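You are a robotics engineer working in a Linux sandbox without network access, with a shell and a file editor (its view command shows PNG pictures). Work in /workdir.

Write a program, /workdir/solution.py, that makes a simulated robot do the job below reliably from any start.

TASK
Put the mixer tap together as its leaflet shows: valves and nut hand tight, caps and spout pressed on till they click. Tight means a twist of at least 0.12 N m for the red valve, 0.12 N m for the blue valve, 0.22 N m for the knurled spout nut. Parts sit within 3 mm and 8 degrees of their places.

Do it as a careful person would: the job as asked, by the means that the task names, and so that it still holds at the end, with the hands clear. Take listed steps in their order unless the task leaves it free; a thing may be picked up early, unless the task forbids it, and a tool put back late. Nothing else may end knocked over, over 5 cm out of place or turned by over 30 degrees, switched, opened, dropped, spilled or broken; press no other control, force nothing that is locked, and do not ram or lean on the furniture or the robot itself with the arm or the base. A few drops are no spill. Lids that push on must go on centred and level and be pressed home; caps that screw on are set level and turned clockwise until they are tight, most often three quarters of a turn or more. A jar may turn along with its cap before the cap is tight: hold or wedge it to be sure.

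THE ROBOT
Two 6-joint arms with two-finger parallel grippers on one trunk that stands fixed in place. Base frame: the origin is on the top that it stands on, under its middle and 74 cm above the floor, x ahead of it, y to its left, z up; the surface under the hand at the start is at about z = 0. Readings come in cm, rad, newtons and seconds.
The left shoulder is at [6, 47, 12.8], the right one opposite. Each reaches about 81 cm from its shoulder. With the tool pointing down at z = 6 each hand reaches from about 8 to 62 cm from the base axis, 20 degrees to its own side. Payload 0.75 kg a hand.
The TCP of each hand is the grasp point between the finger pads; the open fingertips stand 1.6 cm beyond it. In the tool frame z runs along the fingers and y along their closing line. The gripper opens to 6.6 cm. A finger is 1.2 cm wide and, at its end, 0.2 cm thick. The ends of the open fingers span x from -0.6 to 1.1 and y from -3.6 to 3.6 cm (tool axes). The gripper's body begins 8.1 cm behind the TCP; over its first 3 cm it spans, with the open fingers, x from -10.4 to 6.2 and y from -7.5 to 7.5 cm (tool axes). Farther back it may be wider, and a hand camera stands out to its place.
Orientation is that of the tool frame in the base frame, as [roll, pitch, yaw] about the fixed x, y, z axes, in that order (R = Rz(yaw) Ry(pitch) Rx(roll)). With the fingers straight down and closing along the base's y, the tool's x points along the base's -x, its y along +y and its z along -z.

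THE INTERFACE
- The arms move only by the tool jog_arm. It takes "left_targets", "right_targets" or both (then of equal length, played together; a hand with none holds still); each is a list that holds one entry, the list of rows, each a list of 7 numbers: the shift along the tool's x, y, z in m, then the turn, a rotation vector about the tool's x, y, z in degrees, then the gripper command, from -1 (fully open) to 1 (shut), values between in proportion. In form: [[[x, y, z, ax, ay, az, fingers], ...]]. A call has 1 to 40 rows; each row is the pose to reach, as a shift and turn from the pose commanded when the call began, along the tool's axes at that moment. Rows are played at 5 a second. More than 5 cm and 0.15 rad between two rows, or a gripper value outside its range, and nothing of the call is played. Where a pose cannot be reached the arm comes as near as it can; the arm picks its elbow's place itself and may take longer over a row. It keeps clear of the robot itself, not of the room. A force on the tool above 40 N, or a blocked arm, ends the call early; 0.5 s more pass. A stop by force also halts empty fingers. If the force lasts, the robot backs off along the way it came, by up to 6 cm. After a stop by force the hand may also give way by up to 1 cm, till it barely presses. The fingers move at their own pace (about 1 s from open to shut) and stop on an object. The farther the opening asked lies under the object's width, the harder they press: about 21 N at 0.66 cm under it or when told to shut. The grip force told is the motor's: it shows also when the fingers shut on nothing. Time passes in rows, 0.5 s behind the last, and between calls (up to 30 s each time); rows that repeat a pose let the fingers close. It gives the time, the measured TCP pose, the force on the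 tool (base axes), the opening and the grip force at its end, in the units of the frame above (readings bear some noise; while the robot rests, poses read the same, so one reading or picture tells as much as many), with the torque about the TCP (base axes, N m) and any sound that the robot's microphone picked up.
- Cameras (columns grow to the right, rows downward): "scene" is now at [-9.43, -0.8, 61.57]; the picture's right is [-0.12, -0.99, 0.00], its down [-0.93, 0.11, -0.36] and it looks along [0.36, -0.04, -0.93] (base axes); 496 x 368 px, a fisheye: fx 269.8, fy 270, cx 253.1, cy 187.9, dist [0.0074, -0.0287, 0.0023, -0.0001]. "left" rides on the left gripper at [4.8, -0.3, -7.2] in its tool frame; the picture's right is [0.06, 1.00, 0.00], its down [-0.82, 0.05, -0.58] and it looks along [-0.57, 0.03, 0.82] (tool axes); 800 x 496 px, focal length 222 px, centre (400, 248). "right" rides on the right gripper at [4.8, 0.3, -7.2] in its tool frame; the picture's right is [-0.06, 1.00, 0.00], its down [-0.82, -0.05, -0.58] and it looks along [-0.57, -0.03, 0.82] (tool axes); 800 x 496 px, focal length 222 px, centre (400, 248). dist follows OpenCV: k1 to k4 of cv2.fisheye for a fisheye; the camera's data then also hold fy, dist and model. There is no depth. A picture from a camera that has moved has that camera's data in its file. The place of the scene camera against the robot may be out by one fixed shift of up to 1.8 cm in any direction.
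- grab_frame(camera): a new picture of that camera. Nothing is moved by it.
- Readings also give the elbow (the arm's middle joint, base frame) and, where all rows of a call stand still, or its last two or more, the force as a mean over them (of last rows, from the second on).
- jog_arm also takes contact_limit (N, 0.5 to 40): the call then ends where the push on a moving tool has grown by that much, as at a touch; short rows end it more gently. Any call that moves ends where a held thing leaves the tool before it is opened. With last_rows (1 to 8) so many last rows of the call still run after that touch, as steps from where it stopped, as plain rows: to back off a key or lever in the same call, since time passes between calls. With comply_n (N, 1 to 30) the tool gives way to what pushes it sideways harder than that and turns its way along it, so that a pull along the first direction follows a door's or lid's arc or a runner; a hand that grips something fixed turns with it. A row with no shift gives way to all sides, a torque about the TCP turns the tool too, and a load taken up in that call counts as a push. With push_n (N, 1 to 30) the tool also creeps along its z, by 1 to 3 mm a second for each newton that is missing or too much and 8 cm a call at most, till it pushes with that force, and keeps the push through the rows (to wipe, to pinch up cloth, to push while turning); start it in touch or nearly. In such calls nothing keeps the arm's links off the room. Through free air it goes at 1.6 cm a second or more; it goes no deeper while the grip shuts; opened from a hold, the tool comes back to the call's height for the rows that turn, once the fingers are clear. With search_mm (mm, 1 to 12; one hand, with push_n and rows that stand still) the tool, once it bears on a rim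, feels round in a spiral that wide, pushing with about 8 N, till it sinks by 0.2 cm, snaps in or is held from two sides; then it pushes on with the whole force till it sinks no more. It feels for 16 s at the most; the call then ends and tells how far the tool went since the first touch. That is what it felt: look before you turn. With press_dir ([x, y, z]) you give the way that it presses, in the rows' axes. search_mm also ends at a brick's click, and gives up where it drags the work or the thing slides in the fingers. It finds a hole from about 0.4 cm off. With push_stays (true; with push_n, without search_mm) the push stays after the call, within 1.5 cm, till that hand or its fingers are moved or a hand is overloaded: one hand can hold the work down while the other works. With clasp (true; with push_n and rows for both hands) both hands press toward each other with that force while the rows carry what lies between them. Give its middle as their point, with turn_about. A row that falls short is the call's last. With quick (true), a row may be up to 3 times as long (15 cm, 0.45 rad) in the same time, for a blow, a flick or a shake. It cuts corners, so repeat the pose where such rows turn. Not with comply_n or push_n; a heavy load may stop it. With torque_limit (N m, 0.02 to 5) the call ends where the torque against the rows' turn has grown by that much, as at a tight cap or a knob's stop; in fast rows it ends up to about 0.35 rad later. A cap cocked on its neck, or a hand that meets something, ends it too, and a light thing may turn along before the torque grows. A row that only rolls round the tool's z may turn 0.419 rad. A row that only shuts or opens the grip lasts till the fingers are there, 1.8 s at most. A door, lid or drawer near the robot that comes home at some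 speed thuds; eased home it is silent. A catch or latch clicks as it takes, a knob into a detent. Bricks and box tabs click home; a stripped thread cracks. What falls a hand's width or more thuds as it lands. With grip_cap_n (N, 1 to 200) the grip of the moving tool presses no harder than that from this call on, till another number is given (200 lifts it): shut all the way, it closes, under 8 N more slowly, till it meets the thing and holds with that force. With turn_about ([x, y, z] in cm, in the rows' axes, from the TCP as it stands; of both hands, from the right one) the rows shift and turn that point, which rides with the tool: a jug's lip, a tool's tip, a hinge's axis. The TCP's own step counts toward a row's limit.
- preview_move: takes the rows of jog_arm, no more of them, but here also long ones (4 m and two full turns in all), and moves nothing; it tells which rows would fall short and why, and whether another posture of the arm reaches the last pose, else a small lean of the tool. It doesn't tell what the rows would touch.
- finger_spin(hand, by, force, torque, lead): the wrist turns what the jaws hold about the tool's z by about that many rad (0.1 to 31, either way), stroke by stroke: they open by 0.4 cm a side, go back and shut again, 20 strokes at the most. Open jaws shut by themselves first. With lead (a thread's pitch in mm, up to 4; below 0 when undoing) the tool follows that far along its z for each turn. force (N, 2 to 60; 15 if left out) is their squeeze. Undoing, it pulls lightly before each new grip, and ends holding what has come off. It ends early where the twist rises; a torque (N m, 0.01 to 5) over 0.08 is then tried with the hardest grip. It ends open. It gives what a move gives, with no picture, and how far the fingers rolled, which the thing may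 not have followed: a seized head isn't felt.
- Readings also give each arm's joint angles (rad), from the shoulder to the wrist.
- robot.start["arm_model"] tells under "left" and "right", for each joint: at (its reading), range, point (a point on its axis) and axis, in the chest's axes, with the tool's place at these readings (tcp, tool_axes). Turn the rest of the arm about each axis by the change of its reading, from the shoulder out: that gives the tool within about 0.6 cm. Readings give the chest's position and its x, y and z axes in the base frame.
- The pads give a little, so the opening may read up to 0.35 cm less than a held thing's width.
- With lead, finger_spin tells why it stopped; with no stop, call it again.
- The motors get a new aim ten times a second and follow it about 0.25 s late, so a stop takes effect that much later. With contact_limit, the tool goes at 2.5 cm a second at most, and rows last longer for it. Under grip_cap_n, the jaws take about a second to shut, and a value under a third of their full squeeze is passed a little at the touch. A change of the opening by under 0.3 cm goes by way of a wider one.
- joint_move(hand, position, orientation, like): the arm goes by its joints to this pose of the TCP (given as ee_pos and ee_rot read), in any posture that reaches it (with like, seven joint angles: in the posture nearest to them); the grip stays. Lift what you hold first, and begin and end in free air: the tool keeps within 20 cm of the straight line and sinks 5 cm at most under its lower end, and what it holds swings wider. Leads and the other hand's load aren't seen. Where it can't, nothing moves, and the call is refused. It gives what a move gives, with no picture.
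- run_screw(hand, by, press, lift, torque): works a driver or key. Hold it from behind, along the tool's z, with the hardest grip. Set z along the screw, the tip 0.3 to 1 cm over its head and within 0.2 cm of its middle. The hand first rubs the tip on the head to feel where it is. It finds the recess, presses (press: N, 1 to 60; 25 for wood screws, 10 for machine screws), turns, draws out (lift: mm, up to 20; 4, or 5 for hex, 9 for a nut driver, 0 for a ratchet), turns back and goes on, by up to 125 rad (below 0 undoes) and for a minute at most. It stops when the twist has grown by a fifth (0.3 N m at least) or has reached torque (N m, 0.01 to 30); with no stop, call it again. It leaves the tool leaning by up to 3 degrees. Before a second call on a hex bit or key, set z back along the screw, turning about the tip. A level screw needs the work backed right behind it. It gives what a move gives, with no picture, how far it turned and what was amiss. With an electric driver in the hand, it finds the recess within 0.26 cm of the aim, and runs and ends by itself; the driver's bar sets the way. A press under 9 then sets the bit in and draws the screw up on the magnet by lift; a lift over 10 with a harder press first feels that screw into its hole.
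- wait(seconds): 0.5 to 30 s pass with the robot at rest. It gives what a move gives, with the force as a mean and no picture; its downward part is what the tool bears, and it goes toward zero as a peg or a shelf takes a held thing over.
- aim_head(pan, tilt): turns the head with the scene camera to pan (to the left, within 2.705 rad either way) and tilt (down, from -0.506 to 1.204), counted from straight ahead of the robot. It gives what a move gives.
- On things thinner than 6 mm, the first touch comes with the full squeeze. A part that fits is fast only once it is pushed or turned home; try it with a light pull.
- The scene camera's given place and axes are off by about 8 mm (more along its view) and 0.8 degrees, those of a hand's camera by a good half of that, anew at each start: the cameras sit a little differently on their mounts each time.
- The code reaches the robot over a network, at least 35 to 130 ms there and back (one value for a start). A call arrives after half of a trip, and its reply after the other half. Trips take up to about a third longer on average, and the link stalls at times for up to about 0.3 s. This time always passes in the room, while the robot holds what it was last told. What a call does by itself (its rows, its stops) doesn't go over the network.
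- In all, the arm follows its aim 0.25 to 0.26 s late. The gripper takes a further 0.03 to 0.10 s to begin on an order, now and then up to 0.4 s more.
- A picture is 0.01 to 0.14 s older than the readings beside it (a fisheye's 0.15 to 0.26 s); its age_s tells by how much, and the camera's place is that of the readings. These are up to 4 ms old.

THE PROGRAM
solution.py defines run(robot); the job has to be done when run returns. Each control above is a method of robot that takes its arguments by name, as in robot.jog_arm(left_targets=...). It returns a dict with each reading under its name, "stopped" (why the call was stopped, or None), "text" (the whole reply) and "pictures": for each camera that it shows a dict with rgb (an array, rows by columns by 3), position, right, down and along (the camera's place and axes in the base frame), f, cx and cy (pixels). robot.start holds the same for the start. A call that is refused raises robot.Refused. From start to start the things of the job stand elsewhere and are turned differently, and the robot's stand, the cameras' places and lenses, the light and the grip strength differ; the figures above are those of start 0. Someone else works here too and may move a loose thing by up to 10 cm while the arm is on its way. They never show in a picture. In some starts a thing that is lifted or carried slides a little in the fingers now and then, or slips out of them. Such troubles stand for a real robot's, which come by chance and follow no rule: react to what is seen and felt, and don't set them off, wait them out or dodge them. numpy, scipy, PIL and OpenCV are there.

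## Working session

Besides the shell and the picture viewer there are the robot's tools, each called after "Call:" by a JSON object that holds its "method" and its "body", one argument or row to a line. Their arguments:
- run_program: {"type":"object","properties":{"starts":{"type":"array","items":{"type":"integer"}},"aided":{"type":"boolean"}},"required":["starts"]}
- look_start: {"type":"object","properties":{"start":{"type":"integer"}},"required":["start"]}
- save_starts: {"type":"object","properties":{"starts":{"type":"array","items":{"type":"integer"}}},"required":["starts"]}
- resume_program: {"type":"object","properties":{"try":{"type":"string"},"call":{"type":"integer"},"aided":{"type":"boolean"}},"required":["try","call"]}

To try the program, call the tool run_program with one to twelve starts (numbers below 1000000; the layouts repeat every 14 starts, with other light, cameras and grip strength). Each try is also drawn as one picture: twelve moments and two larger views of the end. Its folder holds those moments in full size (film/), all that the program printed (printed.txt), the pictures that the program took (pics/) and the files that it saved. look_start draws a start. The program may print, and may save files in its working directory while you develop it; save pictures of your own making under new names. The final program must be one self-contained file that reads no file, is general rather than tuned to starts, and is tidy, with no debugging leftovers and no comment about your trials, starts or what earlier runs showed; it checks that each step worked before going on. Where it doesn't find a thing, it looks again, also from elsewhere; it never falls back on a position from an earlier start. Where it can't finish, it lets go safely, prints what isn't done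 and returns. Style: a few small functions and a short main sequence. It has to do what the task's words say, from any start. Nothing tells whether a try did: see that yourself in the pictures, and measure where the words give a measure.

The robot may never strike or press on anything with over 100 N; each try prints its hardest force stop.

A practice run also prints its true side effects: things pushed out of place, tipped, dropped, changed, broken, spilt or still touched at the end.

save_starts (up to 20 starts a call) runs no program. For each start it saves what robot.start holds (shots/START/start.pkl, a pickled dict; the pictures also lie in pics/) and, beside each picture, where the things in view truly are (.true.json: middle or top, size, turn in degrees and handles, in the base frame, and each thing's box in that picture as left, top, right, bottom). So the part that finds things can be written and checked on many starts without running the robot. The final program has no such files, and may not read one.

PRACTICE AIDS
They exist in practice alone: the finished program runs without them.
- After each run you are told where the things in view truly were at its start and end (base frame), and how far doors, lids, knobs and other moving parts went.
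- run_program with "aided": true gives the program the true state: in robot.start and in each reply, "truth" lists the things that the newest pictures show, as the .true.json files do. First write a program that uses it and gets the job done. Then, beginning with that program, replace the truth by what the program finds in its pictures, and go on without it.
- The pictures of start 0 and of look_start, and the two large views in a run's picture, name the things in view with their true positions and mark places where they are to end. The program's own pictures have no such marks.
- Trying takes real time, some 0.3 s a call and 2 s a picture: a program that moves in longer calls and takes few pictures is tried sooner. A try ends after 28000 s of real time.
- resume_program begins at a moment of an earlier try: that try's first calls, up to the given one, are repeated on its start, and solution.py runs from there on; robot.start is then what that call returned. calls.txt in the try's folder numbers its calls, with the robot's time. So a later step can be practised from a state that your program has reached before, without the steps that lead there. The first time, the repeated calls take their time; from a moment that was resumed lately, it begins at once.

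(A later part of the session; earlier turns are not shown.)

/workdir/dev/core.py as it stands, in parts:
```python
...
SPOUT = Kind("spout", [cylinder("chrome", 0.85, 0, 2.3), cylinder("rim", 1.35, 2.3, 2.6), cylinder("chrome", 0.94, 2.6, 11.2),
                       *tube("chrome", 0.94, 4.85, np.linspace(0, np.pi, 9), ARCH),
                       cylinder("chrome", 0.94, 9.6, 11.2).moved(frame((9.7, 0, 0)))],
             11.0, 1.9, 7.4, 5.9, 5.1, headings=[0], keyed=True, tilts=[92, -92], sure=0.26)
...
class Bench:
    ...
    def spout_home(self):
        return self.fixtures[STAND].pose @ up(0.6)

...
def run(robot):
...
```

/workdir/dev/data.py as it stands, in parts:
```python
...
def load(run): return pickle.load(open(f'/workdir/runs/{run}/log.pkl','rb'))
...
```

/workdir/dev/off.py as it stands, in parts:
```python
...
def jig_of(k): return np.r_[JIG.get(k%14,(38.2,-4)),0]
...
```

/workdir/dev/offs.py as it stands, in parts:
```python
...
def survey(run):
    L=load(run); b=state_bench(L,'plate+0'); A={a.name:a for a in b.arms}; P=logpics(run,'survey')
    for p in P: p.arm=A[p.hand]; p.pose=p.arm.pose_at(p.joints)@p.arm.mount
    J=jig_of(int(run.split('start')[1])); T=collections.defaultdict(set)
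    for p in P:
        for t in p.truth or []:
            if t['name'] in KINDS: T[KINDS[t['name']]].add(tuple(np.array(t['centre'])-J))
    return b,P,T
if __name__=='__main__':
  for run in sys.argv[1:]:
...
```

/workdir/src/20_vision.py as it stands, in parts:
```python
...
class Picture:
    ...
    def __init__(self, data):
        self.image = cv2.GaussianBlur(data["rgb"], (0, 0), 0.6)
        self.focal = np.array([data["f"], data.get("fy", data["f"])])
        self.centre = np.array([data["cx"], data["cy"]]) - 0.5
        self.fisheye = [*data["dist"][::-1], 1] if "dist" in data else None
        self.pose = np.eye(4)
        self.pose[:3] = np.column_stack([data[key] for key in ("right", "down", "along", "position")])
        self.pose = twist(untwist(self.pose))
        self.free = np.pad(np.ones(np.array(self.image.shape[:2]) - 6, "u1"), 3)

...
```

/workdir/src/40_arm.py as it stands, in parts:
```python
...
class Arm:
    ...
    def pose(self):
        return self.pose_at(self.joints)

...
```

```bash
cd /workdir/dev; export OMP_NUM_THREADS=1 OPENBLAS_NUM_THREADS=1; timeout 200 python -u offs.py 021_start44 021_start52; cd ..; cp dev/final_solution.py solution.py; rm -rf tmp/src024; cp -r src tmp/src024; df -h /workdir | tail -1
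```

```text
021_start44 60s missing [] wrong [('spout', array([  5. , -22.4]))] fixtures [0.07 0.   0.05] spout 0.00/0.33
021_start52 53s missing [] wrong [] fixtures [0.03 0.   0.06] seat 0.35/0.28
/dev/vda        252G  9.7G   72G  12% /
```

```bash
cd /workdir/dev; export OMP_NUM_THREADS=1 OPENBLAS_NUM_THREADS=1; cat > offq.py <<'E'
from offs import *
b,P,T=survey('021_start44'); print(T[SPOUT]); print([ (p.pose.round(2)) for p in b.parts if p.kind is SPOUT], b.spout_home().round(2))
print([t for p in P for t in p.truth if 'spout' in t['name'] and 'nut' not in t['name']][:2])
E
timeout 250 python -u offq.py
```

```text
set()
[array([[  1.  ,  -0.01,   0.  ,   5.  ],
       [  0.01,   1.  ,  -0.  , -22.4 ],
       [ -0.  ,   0.  ,   1.  ,   0.51],
       [  0.  ,   0.  ,   0.  ,   1.  ]])] [[  1.    -0.     0.     4.94]
 [  0.     1.     0.   -22.33]
 [  0.     0.     1.     0.6 ]
 [  0.     0.     0.     1.  ]]
[]
```

Call:
{"method": "run_program", "body": {
  "starts": [112,113,114,115,116,117,118,119,120,121,122,123]
}}

```text
start 112: the program ran to its end; ended at 1438 s after 903 calls; force stops 0; side effects: none; picture: runs/024_start112/film.png
truly, at the start (base frame, cm): cover plate middle [5.1, -15.7, 0.7], turned -164.0 degrees; valve seat middle [20.8, -32.0, 0.7], turned -116.0 degrees; seal ring middle [42.8, 27.4, 1.7], turned -94.0 degrees; valve seat middle [19.4, -5.2, 0.7], turned -65.0 degrees; seal ring middle [42.6, 22.2, 1.7], turned -95.0 degrees; flow limiter middle [23.1, 6.5, 0.7], turned 135.0 degrees; seal ring middle [42.2, 14.8, 1.7], turned -90.0 degrees; valve shroud middle [5.0, 23.1, 2.5], turned -180.0 degrees; cross handle middle [27.6, 26.6, 1.0], turned 172.0 degrees; valve shroud middle [27.3, 18.2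, 2.5], turned -65.0 degrees; cross handle middle [44.6, -1.9, 1.0], turned 100.0 degrees; red valve middle [11.2, -3.1, 3.3], turned -10.0 degrees; red index cap middle [0.3, -29.4, 0.6], turned -83.0 degrees; blue valve middle [49.5, -16.4, 3.3], turned 79.0 degrees; blue index cap middle [13.0, -26.8, 0.6], turned -113.0 degrees; knurled spout nut middle [40.2, -34.2, 1.6], turned -13.0 degrees
truly, at the end (base frame, cm): cover plate middle [33.2, -4.0, 3.1], turned -90.0 degrees; valve shroud middle [33.3, 5.0, 6.3], turned -105.0 degrees; cross handle middle [33.2, 5.0, 9.8], turned 89.0 degrees; valve shroud middle [33.3, -13.0, 6.3], turned 69.0 degrees; cross handle middle [33.1, -13.0, 9.8], turned 90.0 degrees; red valve middle [33.2, 5.0, 8.4], turned 15.0 degrees; red index cap middle [33.2, 5.0, 11.5], turned -99.0 degrees; blue index cap middle [33.2, -13.0, 11.5], turned -129.0 degrees; knurled spout nut middle [33.2, -4.0, 5.7], turned 77.0 degrees; swan neck spout middle [28.5, -4.0, 13.7], turned -90.0 degrees; short peg middle [25.2, 49.4, 4.4], turned -90.0 degrees; long peg middle [35.2, 49.4, 6.7], turned -90.0 degrees; short peg middle [20.2, 49.4, 4.4], turned -90.0 degrees; short peg middle [30.2, 49.4, 4.4], turned -90.0 degrees; cutlery pot middle [34.2, 39.4, 4.3], turned -90.0 degrees; peg tip middle [20.2, 36.5, 1.0], turned -90.0 degrees
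Trying again: the seal ring did not go in.
Trying again: the red index cap did not go in.
Trying again: the red index cap did not go in.
The tap is put together.

start 113: the program ran to its end; ended at 1632 s after 963 calls; force stops 2, the hardest at 40 N; side effects: none; picture: runs/024_start113/film.png
truly, at the start (base frame, cm): cover plate middle [16.2, -14.2, 0.7], turned 162.0 degrees; valve seat middle [53.2, 6.8, 0.7], turned 165.0 degrees; seal ring middle [47.2, 27.2, 1.7], turned -90.0 degrees; valve seat middle [62.4, 30.4, 0.7], turned 131.0 degrees; seal ring middle [47.2, 21.0, 1.7], turned -90.0 degrees; flow limiter middle [47.3, 3.0, 0.7], turned 166.0 degrees; seal ring middle [47.2, 14.8, 1.7], turned -90.0 degrees; valve shroud middle [25.4, 21.1, 2.5], turned 59.0 degrees; cross handle middle [26.2, 9.3, 1.0], turned 77.0 degrees; valve shroud middle [38.5, 19.0, 2.5], turned -120.0 degrees; cross handle middle [16.7, 24.6, 1.0], turned -49.0 degrees; red valve middle [11.7, -12.1, 4.6], turned -139.0 degrees; red index cap middle [29.0, -35.8, 0.6], turned -32.0 degrees; blue valve middle [49.2, -1.7, 3.3], turned -108.0 degrees; blue index cap middle [47.5, -13.4, 0.6], turned -92.0 degrees; knurled spout nut middle [40.1, -40.9, 1.6], turned -4.0 degrees
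truly, at the end (base frame, cm): cover plate middle [38.3, -4.0, 3.1], turned -90.0 degrees; valve shroud middle [38.2, 5.0, 6.3], turned 135.0 degrees; cross handle middle [38.2, -13.0, 9.8], turned 89.0 degrees; valve shroud middle [38.2, -12.9, 6.3], turned -165.0 degrees; cross handle middle [38.2, 5.0, 9.8], turned -90.0 degrees; red index cap middle [38.2, 5.0, 11.5], turned -153.0 degrees; blue index cap middle [38.2, -13.0, 11.5], turned -108.0 degrees; knurled spout nut middle [38.2, -4.0, 5.7], turned -9.0 degrees; swan neck spout middle [33.5, -3.8, 13.7], turned -92.0 degrees; short peg middle [25.2, 49.4, 4.4], turned -90.0 degrees; short peg middle [30.2, 49.4, 4.4], turned -90.0 degrees; peg tip middle [25.2, 36.5, 1.0], turned -90.0 degrees; peg tip middle [25.2, 42.5, 1.0], turned -90.0 degrees; short peg middle [25.2, 54.2, 4.4], turned -90.0 degrees; short peg middle [35.2, 49.4, 4.4], turned -90.0 degrees; long peg middle [40.2, 49.4, 6.7], turned -90.0 degrees
Trying again: the cover plate is not where it was.
Trying again: the right arm was stopped on its way: stopped in row 10 (right hand): the force on the tool passed its limit at 40 N (the readings are from after the stop); the commanded pose is now the measured one.
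Trying again: the cover plate does not sit on its place.
Trying again: the valve seat is not where it was.
Trying again: the valve seat is not where it was.
The tap is put together.

start 114: the program ran to its end; ended at 1153 s after 730 calls; force stops 0; side effects: none; picture: runs/024_start114/film.png
truly, at the start (base frame, cm): cover plate middle [7.4, -13.3, 0.7], turned 6.0 degrees; valve seat middle [44.8, -23.9, 0.7], turned 150.0 degrees; seal ring middle [42.2, 22.2, 1.7], turned -90.0 degrees; valve seat middle [42.6, -12.9, 0.7], turned 20.0 degrees; seal ring middle [42.2, 14.9, 1.7], turned -89.0 degrees; flow limiter middle [17.1, 3.4, 0.7], turned -96.0 degrees; seal ring middle [42.2, 9.8, 1.7], turned -90.0 degrees; valve shroud middle [24.3, -5.8, 2.5], turned 177.0 degrees; cross handle middle [31.6, 15.9, 1.0], turned 94.0 degrees; valve shroud middle [13.0, 12.2, 2.5], turned -175.0 degrees; cross handle middle [21.2, 15.9, 1.0], turned 39.0 degrees; red valve middle [21.4, -44.6, 3.3], turned -148.0 degrees; red index cap middle [15.4, -22.1, 0.6], turned -174.0 degrees; blue valve middle [43.6, -19.0, 3.3], turned 41.0 degrees; blue index cap middle [18.3, -46.0, 0.6], turned 57.0 degrees; knurled spout nut middle [4.0, -29.9, 1.6], turned 123.0 degrees
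truly, at the end (base frame, cm): cover plate middle [33.2, -9.1, 3.1], turned 90.0 degrees; valve shroud middle [33.3, -18.1, 6.3], turned 162.0 degrees; cross handle middle [33.3, 0.0, 9.8], turned 0.0 degrees; valve shroud middle [33.2, 0.0, 6.3], turned 105.0 degrees; cross handle middle [33.2, -18.0, 9.8], turned 1.0 degrees; red index cap middle [33.2, 0.0, 11.5], turned 170.0 degrees; blue index cap middle [33.2, -18.0, 11.5], turned 166.0 degrees; knurled spout nut middle [33.2, -9.0, 5.7], turned 66.0 degrees; swan neck spout middle [28.5, -8.9, 13.7], turned -91.0 degrees; long peg middle [35.2, 44.4, 6.7], turned -90.0 degrees; short peg middle [25.2, 44.4, 4.4], turned -90.0 degrees; short peg middle [30.2, 44.4, 4.4], turned -90.0 degrees; short peg middle [20.2, 44.4, 4.4], turned -90.0 degrees; long peg middle [35.2, 49.2, 6.7], turned -90.0 degrees; short peg middle [25.2, 49.2, 4.4], turned -90.0 degrees; short peg middle [30.2, 49.2, 4.4], turned -90.0 degrees
The tap is put together.

start 115: the program ran to its end; ended at 1382 s after 834 calls; force stops 0; side effects: none; picture: runs/024_start115/film.png
truly, at the start (base frame, cm): cover plate middle [19.9, -12.7, 0.7], turned 65.0 degrees; valve seat middle [51.3, -0.5, 0.7], turned 178.0 degrees; seal ring middle [46.9, 27.7, 1.7], turned -92.0 degrees; valve seat middle [53.5, 15.3, 0.7], turned 105.0 degrees; seal ring middle [47.0, 22.3, 1.7], turned -90.0 degrees; seal ring middle [47.5, 16.8, 1.7], turned -98.0 degrees; valve shroud middle [28.5, 12.5, 2.5], turned 105.0 degrees; cross handle middle [18.6, 28.1, 1.0], turned 147.0 degrees; valve shroud middle [21.5, 5.0, 2.5], turned -146.0 degrees; cross handle middle [30.1, 23.7, 1.0], turned -76.0 degrees; red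 valve middle [23.6, -20.9, 3.3], turned -36.0 degrees; red index cap middle [28.7, -44.7, 0.6], turned -164.0 degrees; blue valve middle [17.5, -28.9, 3.3], turned -112.0 degrees; blue index cap middle [49.4, -11.5, 0.6], turned 159.0 degrees; knurled spout nut middle [36.9, -35.6, 1.6], turned 137.0 degrees; swan neck spout middle [47.9, -26.5, 9.1], turned 90.0 degrees
truly, at the end (base frame, cm): cover plate middle [38.3, -3.9, 3.1], turned 90.0 degrees; valve shroud middle [38.2, 5.1, 6.3], turned -165.0 degrees; cross handle middle [38.2, 5.0, 9.8], turned 90.0 degrees; valve shroud middle [38.2, -13.1, 6.3], turned 167.0 degrees; cross handle middle [38.1, -13.0, 9.8], turned -90.0 degrees; red index cap middle [38.2, 5.0, 11.5], turned 90.0 degrees; blue index cap middle [38.2, -13.0, 11.5], turned 143.0 degrees; knurled spout nut middle [38.2, -4.0, 5.7], turned 128.0 degrees; swan neck spout middle [33.5, -4.1, 13.7], turned -89.0 degrees; short peg middle [25.2, 49.4, 4.4], turned -90.0 degrees; short peg middle [30.2, 49.4, 4.4], turned -90.0 degrees; peg tip middle [25.2, 36.5, 1.0], turned -90.0 degrees; peg tip middle [25.2, 42.5, 1.0], turned -90.0 degrees; short peg middle [35.2, 49.4, 4.4], turned -90.0 degrees; short peg middle [25.2, 54.2, 4.4], turned -90.0 degrees; long peg middle [40.2, 49.4, 6.7], turned -90.0 degrees
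Trying again: the flow limiter does not sit on its place.
Trying again: the fingers missed the flow limiter.
Trying again: the fingers missed the flow limiter.
Trying again: the fingers missed the flow limiter.
Trying again: the fingers missed the flow limiter.
Trying again: the fingers missed the flow limiter.
The tap is put together.

start 116: the program ran to its end; ended at 1278 s after 807 calls; force stops 8, the hardest at 41 N; side effects: none; picture: runs/024_start116/film.png
truly, at the start (base frame, cm): cover plate middle [24.7, 1.0, 0.7], turned -78.0 degrees; valve seat middle [33.3, -20.4, 0.7], turned -112.0 degrees; valve seat middle [47.1, -16.9, 0.7], turned -34.0 degrees; seal ring middle [46.9, 21.5, 1.7], turned -86.0 degrees; flow limiter middle [41.7, 23.7, 0.7], turned -55.0 degrees; seal ring middle [46.8, 15.8, 1.7], turned -99.0 degrees; valve shroud middle [15.3, -2.8, 2.5], turned 67.0 degrees; cross handle middle [33.5, 27.2, 1.0], turned 77.0 degrees; valve shroud middle [33.2, 18.7, 2.5], turned 91.0 degrees; cross handle middle [21.0, 19.7, 1.0], turned -98.0 degrees; red valve middle [44.6, -41.2, 3.3], turned 161.0 degrees; red index cap middle [54.3, -34.8, 0.6], turned -46.0 degrees; blue valve middle [33.9, -36.4, 3.3], turned 9.0 degrees; blue index cap middle [14.9, -35.9, 0.6], turned 38.0 degrees; knurled spout nut middle [12.1, -11.8, 1.6], turned -54.0 degrees; swan neck spout middle [47.9, -26.5, 9.1], turned 90.0 degrees
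truly, at the end (base frame, cm): cover plate middle [38.2, -3.9, 3.1], turned -90.0 degrees; valve shroud middle [38.1, -13.0, 6.3], turned 36.0 degrees; cross handle middle [38.2, -13.0, 9.8], turned 90.0 degrees; valve shroud middle [38.2, 5.1, 6.3], turned 91.0 degrees; cross handle middle [38.2, 5.1, 9.8], turned 179.0 degrees; red index cap middle [38.2, 5.0, 11.5], turned -134.0 degrees; blue index cap middle [38.2, -13.0, 11.5], turned 114.0 degrees; knurled spout nut middle [38.2, -4.0, 5.7], turned -91.0 degrees; swan neck spout middle [33.5, -3.9, 13.7], turned -91.0 degrees; short peg middle [25.2, 49.4, 4.4], turned -90.0 degrees; short peg middle [30.2, 49.4, 4.4], turned -90.0 degrees; peg tip middle [25.2, 36.5, 1.0], turned -90.0 degrees; peg tip middle [25.2, 42.5, 1.0], turned -90.0 degrees; short peg middle [25.2, 54.2, 4.4], turned -90.0 degrees; short peg middle [35.2, 49.4, 4.4], turned -90.0 degrees; short peg middle [30.2, 54.2, 4.4], turned -90.0 degrees
The tap is put together.

start 117: the program ran to its end; ended at 1214 s after 737 calls; force stops 0; side effects: none; picture: runs/024_start117/film.png
truly, at the start (base frame, cm): cover plate middle [19.2, 0.8, 0.7], turned -50.0 degrees; valve seat middle [52.7, 16.5, 0.7], turned -39.0 degrees; seal ring middle [47.2, 27.2, 1.7], turned -90.0 degrees; valve seat middle [49.1, 2.8, 0.7], turned -46.0 degrees; seal ring middle [47.2, 20.3, 1.7], turned -91.0 degrees; flow limiter middle [61.2, 26.3, 0.7], turned -139.0 degrees; seal ring middle [47.1, 15.3, 1.7], turned -87.0 degrees; valve shroud middle [27.4, 20.9, 2.5], turned -84.0 degrees; cross handle middle [36.1, 27.6, 1.0], turned 148.0 degrees; valve shroud middle [35.2, 15.5, 2.5], turned 37.0 degrees; cross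 handle middle [17.1, 17.9, 1.0], turned 135.0 degrees; red valve middle [19.8, -5.8, 3.3], turned 170.0 degrees; red index cap middle [26.4, -42.8, 0.6], turned -32.0 degrees; blue valve middle [45.7, 0.3, 3.3], turned 140.0 degrees; blue index cap middle [22.7, -17.0, 0.6], turned 72.0 degrees; knurled spout nut middle [33.9, -35.7, 1.6], turned -71.0 degrees
truly, at the end (base frame, cm): cover plate middle [38.2, -4.0, 3.1], turned -90.0 degrees; valve shroud middle [38.2, 4.9, 6.3], turned -25.0 degrees; cross handle middle [38.2, -13.0, 9.8], turned 90.0 degrees; valve shroud middle [38.3, -13.0, 6.3], turned 6.0 degrees; cross handle middle [38.3, 5.0, 9.8], turned 90.0 degrees; red index cap middle [38.2, 5.0, 11.5], turned -152.0 degrees; blue index cap middle [38.2, -13.0, 11.5], turned 58.0 degrees; knurled spout nut middle [38.2, -4.0, 5.7], turned -37.0 degrees; swan neck spout middle [33.5, -4.0, 13.7], turned -90.0 degrees; short peg middle [25.2, 49.4, 4.4], turned -90.0 degrees; short peg middle [30.2, 49.4, 4.4], turned -90.0 degrees; peg tip middle [25.2, 36.5, 1.0], turned -90.0 degrees; peg tip middle [25.2, 42.5, 1.0], turned -90.0 degrees; short peg middle [35.2, 49.4, 4.4], turned -90.0 degrees; short peg middle [25.2, 54.2, 4.4], turned -90.0 degrees; long peg middle [40.2, 49.4, 6.7], turned -90.0 degrees
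The tap is put together.

start 118: the program ran to its end; ended at 1264 s after 802 calls; force stops 0; side effects: none; picture: runs/024_start118/film.png
truly, at the start (base frame, cm): cover plate middle [9.9, -3.9, 0.7], turned -88.0 degrees; valve seat middle [46.6, -19.9, 0.7], turned 13.0 degrees; seal ring middle [42.2, 27.2, 1.7], turned -90.0 degrees; valve seat middle [49.6, 1.5, 0.7], turned 168.0 degrees; seal ring middle [42.1, 21.4, 1.7], turned -99.0 degrees; flow limiter middle [42.9, 2.8, 0.7], turned -105.0 degrees; seal ring middle [42.2, 14.8, 1.7], turned -90.0 degrees; valve shroud middle [24.5, 23.4, 2.5], turned 26.0 degrees; cross handle middle [13.3, 22.4, 1.0], turned -39.0 degrees; valve shroud middle [18.3, -5.7, 2.5], turned -90.0 degrees; cross handle middle [19.9, 7.4, 1.0], turned 103.0 degrees; red valve middle [22.5, -36.4, 3.3], turned -174.0 degrees; red index cap middle [13.0, -32.5, 0.6], turned 179.0 degrees; blue valve middle [41.7, -4.6, 3.3], turned 100.0 degrees; blue index cap middle [30.8, -33.0, 0.6], turned 29.0 degrees; knurled spout nut middle [42.9, -13.3, 1.6], turned 71.0 degrees
truly, at the end (base frame, cm): cover plate middle [33.3, -3.9, 3.1], turned -90.0 degrees; valve shroud middle [33.1, 5.1, 6.3], turned 12.0 degrees; cross handle middle [33.2, 5.0, 9.8], turned -1.0 degrees; valve shroud middle [33.3, -13.0, 6.3], turned -119.0 degrees; cross handle middle [33.2, -13.0, 9.8], turned 0.0 degrees; red valve middle [33.2, 5.0, 8.4], turned -150.0 degrees; red index cap middle [33.2, 5.0, 11.5], turned 178.0 degrees; blue valve middle [33.2, -13.0, 8.4], turned 3.0 degrees; blue index cap middle [33.2, -13.0, 11.5], turned -51.0 degrees; knurled spout nut middle [33.2, -4.0, 5.7], turned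 109.0 degrees; swan neck spout middle [28.5, -4.0, 13.7], turned -90.0 degrees; short peg middle [25.2, 49.4, 4.4], turned -90.0 degrees; long peg middle [35.2, 49.4, 6.7], turned -90.0 degrees; short peg middle [20.2, 49.4, 4.4], turned -90.0 degrees; short peg middle [30.2, 49.4, 4.4], turned -90.0 degrees; cutlery pot middle [34.2, 39.5, 4.3], turned -90.0 degrees
Trying again: the red index cap did not go in.
Trying again: the blue index cap did not go in.
The tap is put together.

start 119: the program ran to its end; ended at 1254 s after 800 calls; force stops 0; side effects: none; picture: runs/024_start119/film.png
truly, at the start (base frame, cm): cover plate middle [14.9, -14.1, 0.7], turned 120.0 degrees; valve seat middle [42.5, -24.4, 0.7], turned -47.0 degrees; seal ring middle [42.2, 22.2, 1.7], turned -90.0 degrees; valve seat middle [42.9, -6.7, 0.7], turned -170.0 degrees; seal ring middle [42.2, 16.0, 1.7], turned -90.0 degrees; flow limiter middle [49.1, -4.9, 0.7], turned 25.0 degrees; seal ring middle [41.8, 10.0, 1.7], turned -86.0 degrees; valve shroud middle [9.0, 6.2, 2.5], turned 121.0 degrees; cross handle middle [19.5, 3.1, 1.0], turned -4.0 degrees; valve shroud middle [33.7, 22.9, 2.5], turned -138.0 degrees; cross handle middle [50.1, 28.3, 1.0], turned 118.0 degrees; red valve middle [12.5, -31.3, 3.3], turned 108.0 degrees; red index cap middle [30.0, -37.9, 0.6], turned -18.0 degrees; blue valve middle [18.5, -27.3, 3.3], turned 10.0 degrees; blue index cap middle [7.4, -31.8, 0.6], turned -160.0 degrees; knurled spout nut middle [48.5, -41.8, 1.6], turned 8.0 degrees
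truly, at the end (base frame, cm): cover plate middle [33.1, -9.0, 3.1], turned 90.0 degrees; valve shroud middle [33.2, 0.0, 6.3], turned 105.0 degrees; cross handle middle [33.2, -18.0, 9.8], turned -1.0 degrees; valve shroud middle [33.1, -18.1, 6.3], turned 148.0 degrees; cross handle middle [33.2, 0.1, 9.8], turned -2.0 degrees; red valve middle [33.2, 0.0, 8.4], turned -30.0 degrees; red index cap middle [33.2, 0.0, 11.5], turned -61.0 degrees; blue index cap middle [33.2, -18.0, 11.5], turned 125.0 degrees; knurled spout nut middle [33.2, -9.0, 5.7], turned 51.0 degrees; swan neck spout middle [28.5, -8.9, 13.7], turned -91.0 degrees; long peg middle [35.2, 44.4, 6.7], turned -90.0 degrees; short peg middle [25.2, 44.4, 4.4], turned -90.0 degrees; short peg middle [30.2, 44.4, 4.4], turned -90.0 degrees; short peg middle [20.2, 44.4, 4.4], turned -90.0 degrees; long peg middle [35.2, 49.2, 6.7], turned -90.0 degrees; short peg middle [25.2, 49.2, 4.4], turned -90.0 degrees
Trying again: the cross handle does not sit on its place.
Trying again: the red index cap did not go in.
The tap is put together.

start 120: the program ran to its end; ended at 1376 s after 817 calls; force stops 0; side effects: none; picture: runs/024_start120/film.png
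truly, at the start (base frame, cm): cover plate middle [14.6, -5.4, 0.7], turned 104.0 degrees; valve seat middle [52.8, 13.2, 0.7], turned 173.0 degrees; seal ring middle [47.3, 27.6, 1.7], turned -96.0 degrees; valve seat middle [25.3, 4.6, 0.7], turned -17.0 degrees; seal ring middle [47.2, 21.0, 1.7], turned -90.0 degrees; flow limiter middle [45.3, -20.9, 0.7], turned -1.0 degrees; seal ring middle [47.3, 14.3, 1.7], turned -81.0 degrees; valve shroud middle [50.2, 4.4, 2.5], turned -2.0 degrees; cross handle middle [22.4, 13.4, 1.0], turned -68.0 degrees; valve shroud middle [62.4, 23.1, 2.5], turned 179.0 degrees; cross handle middle [55.1, 22.4, 1.0], turned 76.0 degrees; red valve middle [15.7, -29.7, 3.3], turned -54.0 degrees; red index cap middle [40.7, -36.6, 0.6], turned -113.0 degrees; blue valve middle [28.3, -31.1, 3.3], turned 76.0 degrees; blue index cap middle [47.6, -15.0, 0.6], turned 135.0 degrees; knurled spout nut middle [33.3, -47.4, 1.6], turned 52.0 degrees
truly, at the end (base frame, cm): cover plate middle [38.2, -4.0, 3.1], turned 90.0 degrees; valve shroud middle [38.2, 5.1, 6.3], turned -1.0 degrees; cross handle middle [38.2, 5.0, 9.8], turned -89.0 degrees; valve shroud middle [38.2, -13.0, 6.3], turned -105.0 degrees; cross handle middle [38.2, -13.0, 9.8], turned 1.0 degrees; red index cap middle [38.2, 5.0, 11.5], turned 143.0 degrees; blue index cap middle [38.2, -13.0, 11.5], turned 152.0 degrees; knurled spout nut middle [38.2, -4.0, 5.7], turned 83.0 degrees; swan neck spout middle [33.5, -4.0, 13.7], turned -90.0 degrees; short peg middle [25.2, 49.4, 4.4], turned -90.0 degrees; short peg middle [30.2, 49.4, 4.4], turned -90.0 degrees; peg tip middle [25.2, 36.5, 1.0], turned -90.0 degrees; peg tip middle [25.2, 42.5, 1.0],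 turned -90.0 degrees; short peg middle [35.2, 49.4, 4.4], turned -90.0 degrees; short peg middle [25.2, 54.2, 4.4], turned -90.0 degrees; long peg middle [40.2, 49.4, 6.7], turned -90.0 degrees
Trying again: the valve shroud is not where it was.
Trying again: the left hand lost what it held.
The tap is put together.

start 121: the program ran to its end; ended at 1439 s after 889 calls; force stops 0; side effects: none; picture: runs/024_start121/film.png
truly, at the start (base frame, cm): cover plate middle [22.8, -12.6, 0.7], turned 95.0 degrees; valve seat middle [43.7, -0.7, 0.7], turned 161.0 degrees; seal ring middle [42.2, 22.2, 1.7], turned -90.0 degrees; valve seat middle [47.7, -13.1, 0.7], turned -150.0 degrees; seal ring middle [42.0, 16.8, 1.7], turned -91.0 degrees; flow limiter middle [48.6, -3.9, 0.7], turned 69.0 degrees; seal ring middle [42.2, 9.8, 1.7], turned -90.0 degrees; valve shroud middle [11.6, -6.4, 2.5], turned 40.0 degrees; cross handle middle [10.8, 22.8, 1.0], turned -49.0 degrees; valve shroud middle [23.5, 20.1, 2.5], turned -176.0 degrees; cross handle middle [24.2, 9.0, 1.0], turned 72.0 degrees; red valve middle [40.4, -38.6, 3.3], turned 28.0 degrees; red index cap middle [1.9, -24.3, 0.6], turned 80.0 degrees; blue valve middle [36.9, -44.1, 3.3], turned 80.0 degrees; blue index cap middle [22.8, -39.5, 0.6], turned 50.0 degrees; knurled spout nut middle [6.1, -15.9, 1.6], turned -119.0 degrees
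truly, at the end (base frame, cm): cover plate middle [33.2, -9.1, 3.1], turned 90.0 degrees; valve shroud middle [33.2, -18.1, 6.3], turned 10.0 degrees; cross handle middle [33.1, 0.0, 9.8], turned -90.0 degrees; valve shroud middle [33.3, 0.1, 6.3], turned -175.0 degrees; cross handle middle [33.2, -18.0, 9.8], turned 1.0 degrees; red index cap middle [33.2, 0.0, 11.5], turned -5.0 degrees; blue index cap middle [33.2, -18.0, 11.5], turned 111.0 degrees; knurled spout nut middle [33.2, -9.0, 5.7], turned -172.0 degrees; swan neck spout middle [28.5, -8.9, 13.7], turned -91.0 degrees; long peg middle [35.2, 44.4, 6.7], turned -90.0 degrees; short peg middle [25.2, 44.4, 4.4], turned -90.0 degrees; short peg middle [30.2, 44.4, 4.4], turned -90.0 degrees; short peg middle [20.2, 44.4, 4.4], turned -90.0 degrees; long peg middle [35.2, 49.2, 6.7], turned -90.0 degrees; short peg middle [25.2, 49.2, 4.4], turned -90.0 degrees; short peg middle [30.2, 49.2, 4.4], turned -90.0 degrees
Trying again: the right hand lost what it held.
Trying again: the red index cap did not go in.
The tap is put together.

start 122: the program ran to its end; ended at 1238 s after 758 calls; force stops 0; side effects: none; picture: runs/024_start122/film.png
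truly, at the start (base frame, cm): cover plate middle [27.4, -19.2, 0.7], turned -91.0 degrees; valve seat middle [52.6, -14.3, 0.7], turned -13.0 degrees; seal ring middle [46.8, 16.2, 1.7], turned -94.0 degrees; valve seat middle [54.2, 9.1, 0.7], turned -20.0 degrees; seal ring middle [46.9, 10.9, 1.7], turned -91.0 degrees; flow limiter middle [47.1, -16.3, 0.7], turned 18.0 degrees; seal ring middle [46.6, 4.2, 1.7], turned -93.0 degrees; valve shroud middle [34.8, 2.9, 2.5], turned 35.0 degrees; cross handle middle [17.1, -13.7, 1.0], turned 171.0 degrees; valve shroud middle [24.8, 1.2, 2.5], turned -75.0 degrees; cross handle middle [27.6, 17.9, 1.0], turned 6.0 degrees; red valve middle [24.9, -47.5, 3.3], turned 45.0 degrees; red index cap middle [18.9, -29.7, 0.6], turned 80.0 degrees; blue valve middle [26.7, -7.6, 4.6], turned -17.0 degrees; knurled spout nut middle [42.6, -51.7, 1.6], turned -177.0 degrees; swan neck spout middle [47.9, -36.5, 9.1], turned 90.0 degrees
truly, at the end (base frame, cm): cover plate middle [38.3, -13.9, 3.1], turned -90.0 degrees; valve shroud middle [38.2, -23.1, 6.3], turned -12.0 degrees; cross handle middle [38.2, -5.0, 9.8], turned -180.0 degrees; valve shroud middle [38.3, -5.0, 6.3], turned -45.0 degrees; cross handle middle [38.2, -23.0, 9.8], turned -90.0 degrees; red index cap middle [38.2, -5.0, 11.5], turned 80.0 degrees; blue index cap middle [38.2, -23.0, 11.5], turned 144.0 degrees; knurled spout nut middle [38.2, -14.0, 5.7], turned -140.0 degrees; swan neck spout middle [33.5, -14.0, 13.7], turned -91.0 degrees; short peg middle [25.2, 39.4, 4.4], turned -90.0 degrees; short peg middle [30.2, 39.4, 4.4], turned -90.0 degrees; short peg middle [25.2, 44.2, 4.4], turned -90.0 degrees; short peg middle [30.2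, 44.2, 4.4], turned -90.0 degrees; short peg middle [35.2, 39.4, 4.4], turned -90.0 degrees; long peg middle [40.2, 39.4, 6.7], turned -90.0 degrees; short peg middle [35.2, 44.2, 4.4], turned -90.0 degrees
Trying again: the fingers missed the valve seat.
Trying again: the valve seat is not where it was.
The tap is put together.

start 123: the program ran to its end; ended at 1363 s after 821 calls; force stops 0; side effects: none; picture: runs/024_start123/film.png
truly, at the start (base frame, cm): cover plate middle [25.4, -4.9, 0.7], turned -91.0 degrees; valve seat middle [31.8, 2.9, 0.7], turned -78.0 degrees; seal ring middle [47.2, 27.2, 1.7], turned -90.0 degrees; valve seat middle [52.7, -13.9, 0.7], turned 89.0 degrees; seal ring middle [47.0, 21.5, 1.7], turned -94.0 degrees; flow limiter middle [57.2, 19.5, 0.7], turned 88.0 degrees; seal ring middle [47.1, 14.6, 1.7], turned -105.0 degrees; valve shroud middle [32.5, 20.9, 2.5], turned 88.0 degrees; cross handle middle [11.4, 6.6, 1.0], turned 69.0 degrees; valve shroud middle [23.1, 25.1, 2.5], turned 106.0 degrees; cross handle middle [52.7, 2.8, 1.0], turned -114.0 degrees; red valve middle [37.6, -41.2, 3.3], turned 168.0 degrees; red index cap middle [32.0, -42.7, 0.6], turned 109.0 degrees; blue valve middle [44.8, -11.0, 3.3], turned 161.0 degrees; blue index cap middle [11.2, -5.7, 0.6], turned -5.0 degrees; knurled spout nut middle [22.9, -32.7, 1.6], turned 178.0 degrees
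truly, at the end (base frame, cm): cover plate middle [38.2, -4.1, 3.1], turned -90.0 degrees; valve shroud middle [38.2, -13.1, 6.3], turned 87.0 degrees; cross handle middle [38.2, 5.1, 9.8], turned 89.0 degrees; valve shroud middle [38.2, 5.0, 6.3], turned 46.0 degrees; cross handle middle [38.2, -13.0, 9.8], turned 1.0 degrees; red index cap middle [38.2, 5.0, 11.5], turned 4.0 degrees; blue valve middle [38.2, -13.0, 8.4], turned -165.0 degrees; blue index cap middle [38.2, -13.0, 11.5], turned -35.0 degrees; knurled spout nut middle [38.2, -4.0, 5.7], turned 170.0 degrees; swan neck spout middle [33.5, -3.9, 13.7], turned -91.0 degrees; short peg middle [25.2, 49.4, 4.4], turned -90.0 degrees; short peg middle [30.2, 49.4, 4.4], turned -90.0 degrees; peg tip middle [25.2, 36.5, 1.0], turned -90.0 degrees; peg tip middle [25.2, 42.5, 1.0], turned -90.0 degrees; short peg middle [35.2, 49.4, 4.4], turned -90.0 degrees; short peg middle [25.2, 54.2, 4.4], turned -90.0 degrees
Trying again: the left hand lost what it held.
Trying again: the right hand lost what it held.
The tap is put together.
```

```bash
cd /workdir; cat > dev/ports.py <<'E'
"""crops of each port through a self-contained run"""
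from off import *
import json
def rows(run,count=15,r=36,k=1.35,first=0.,last=1.):
    J=jig_of(int(run.split('start')[1])); out=[]; F=sorted(glob.glob(f'/workdir/runs/{run}/pics/*_[lr]*.png'),key=lambda f:int(os.path.basename(f).split('_')[0]))[40:]
    for y in (9,0,-9):
        X=J+(0,y,6.4); cs=[]
        for f in F:
            d=json.load(open(f[:-4]+'.json')); v=X-d['position']; z=v@d['along']; u=np.array([v@d['right'],v@d['down']])/z*d['f']+(d['cx'],d['cy'])
            if np.linalg.norm(v[:2])<7.5 and z>0 and abs(u[0]-400)<50 and 30<u[1]<300 and np.linalg.norm(v)<19:
                s=int(r*13/np.linalg.norm(v)); im=cv2.resize(cv2.getRectSubPix(cv2.imread(f),(2*s,2*s),(float(u[0]),float(u[1]))),(int(2*r*k),)*2,interpolation=cv2.INTER_CUBIC)[::-1,::-1].copy()
                cv2.putText(im,os.path.basename(f).split('_')[0],(1,10),0,.38,(255,0,255)); cs.append(im)
        cs=cs[int(first*len(cs)):][:count]; cs+=[cs[0]*0]*(count-len(cs)); out.append(np.hstack(cs))
    im=np.vstack(out); cv2.putText(im,run[-3:],(2,32),0,.7,(0,0,255),2); return im
if __name__=='__main__': cv2.imwrite(sys.argv[1],np.vstack([rows(r) for r in sys.argv[2:]]))
E
cd dev; python ports.py ../tmp/p1.png 024_start11{2,3,4,5}; python ports.py ../tmp/p2.png 024_start11{6,7,8,9};  python ports.py ../tmp/p3.png 024_start12{0,1,2,3}
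```

```text
(no output)
```

View /workdir/tmp/p1.png

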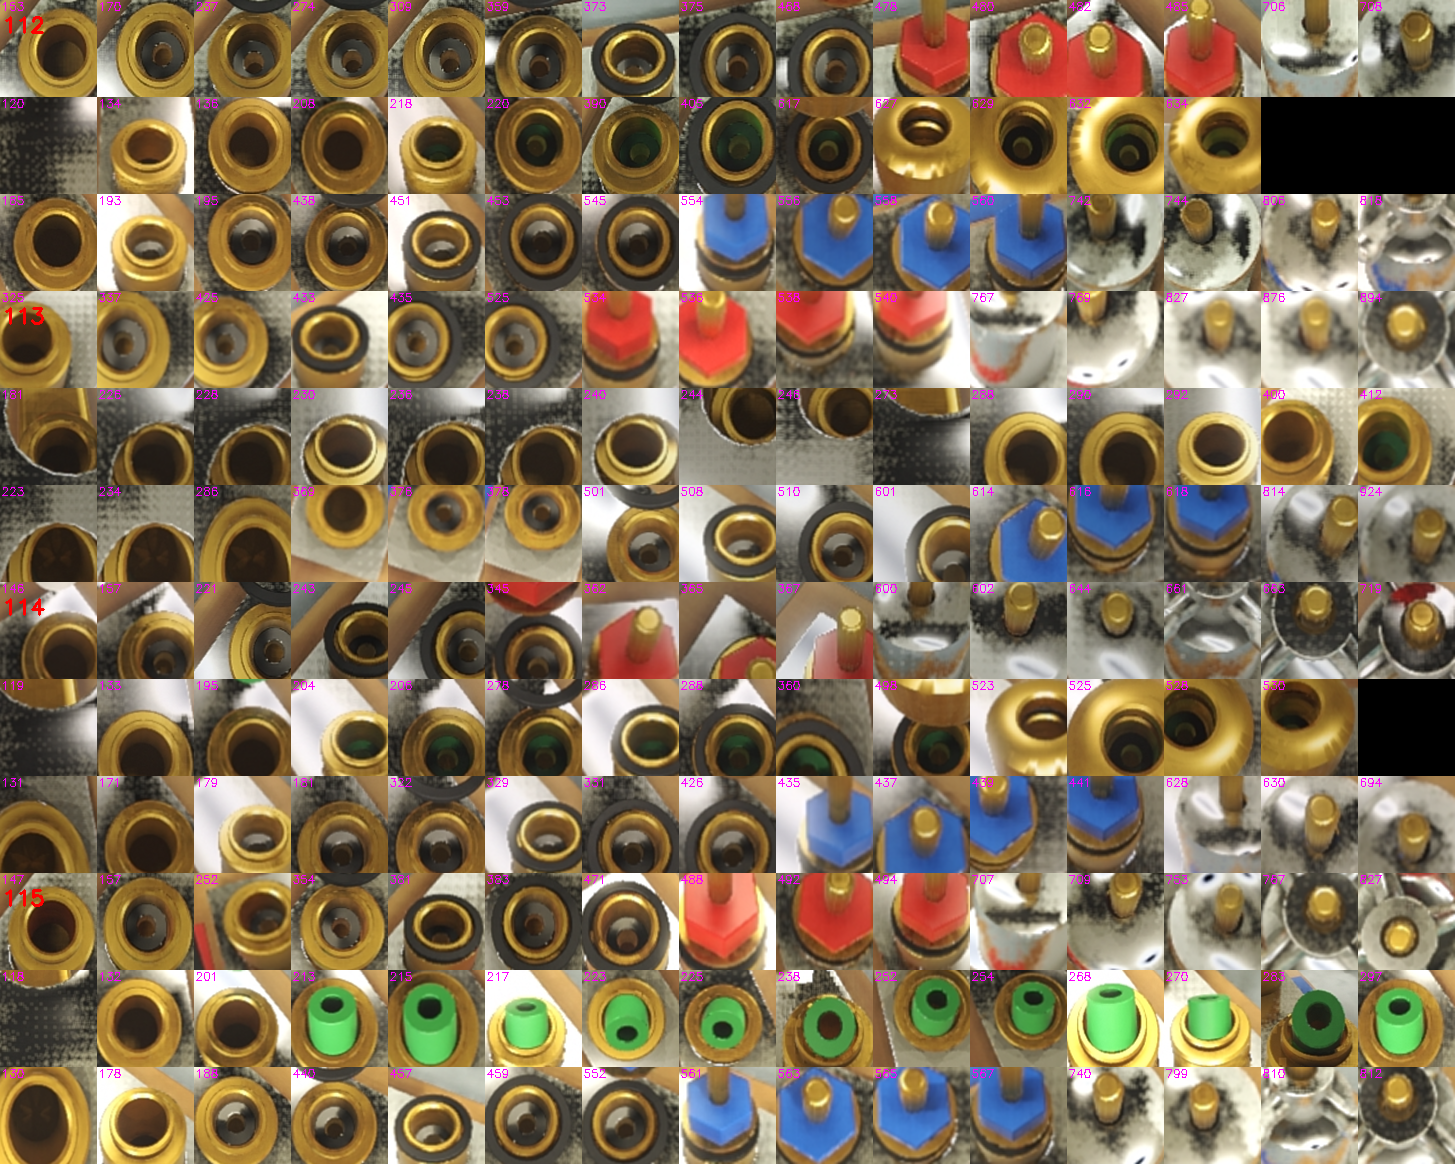

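```bash
cd /workdir/dev; python - <<'E'
from ports import *
cv2.imwrite('../tmp/p4.png',np.vstack([rows('024_start113',first=.55)[97:194],rows('024_start115',first=.45)[97:194]]))
E
```

```text
(no output)
```

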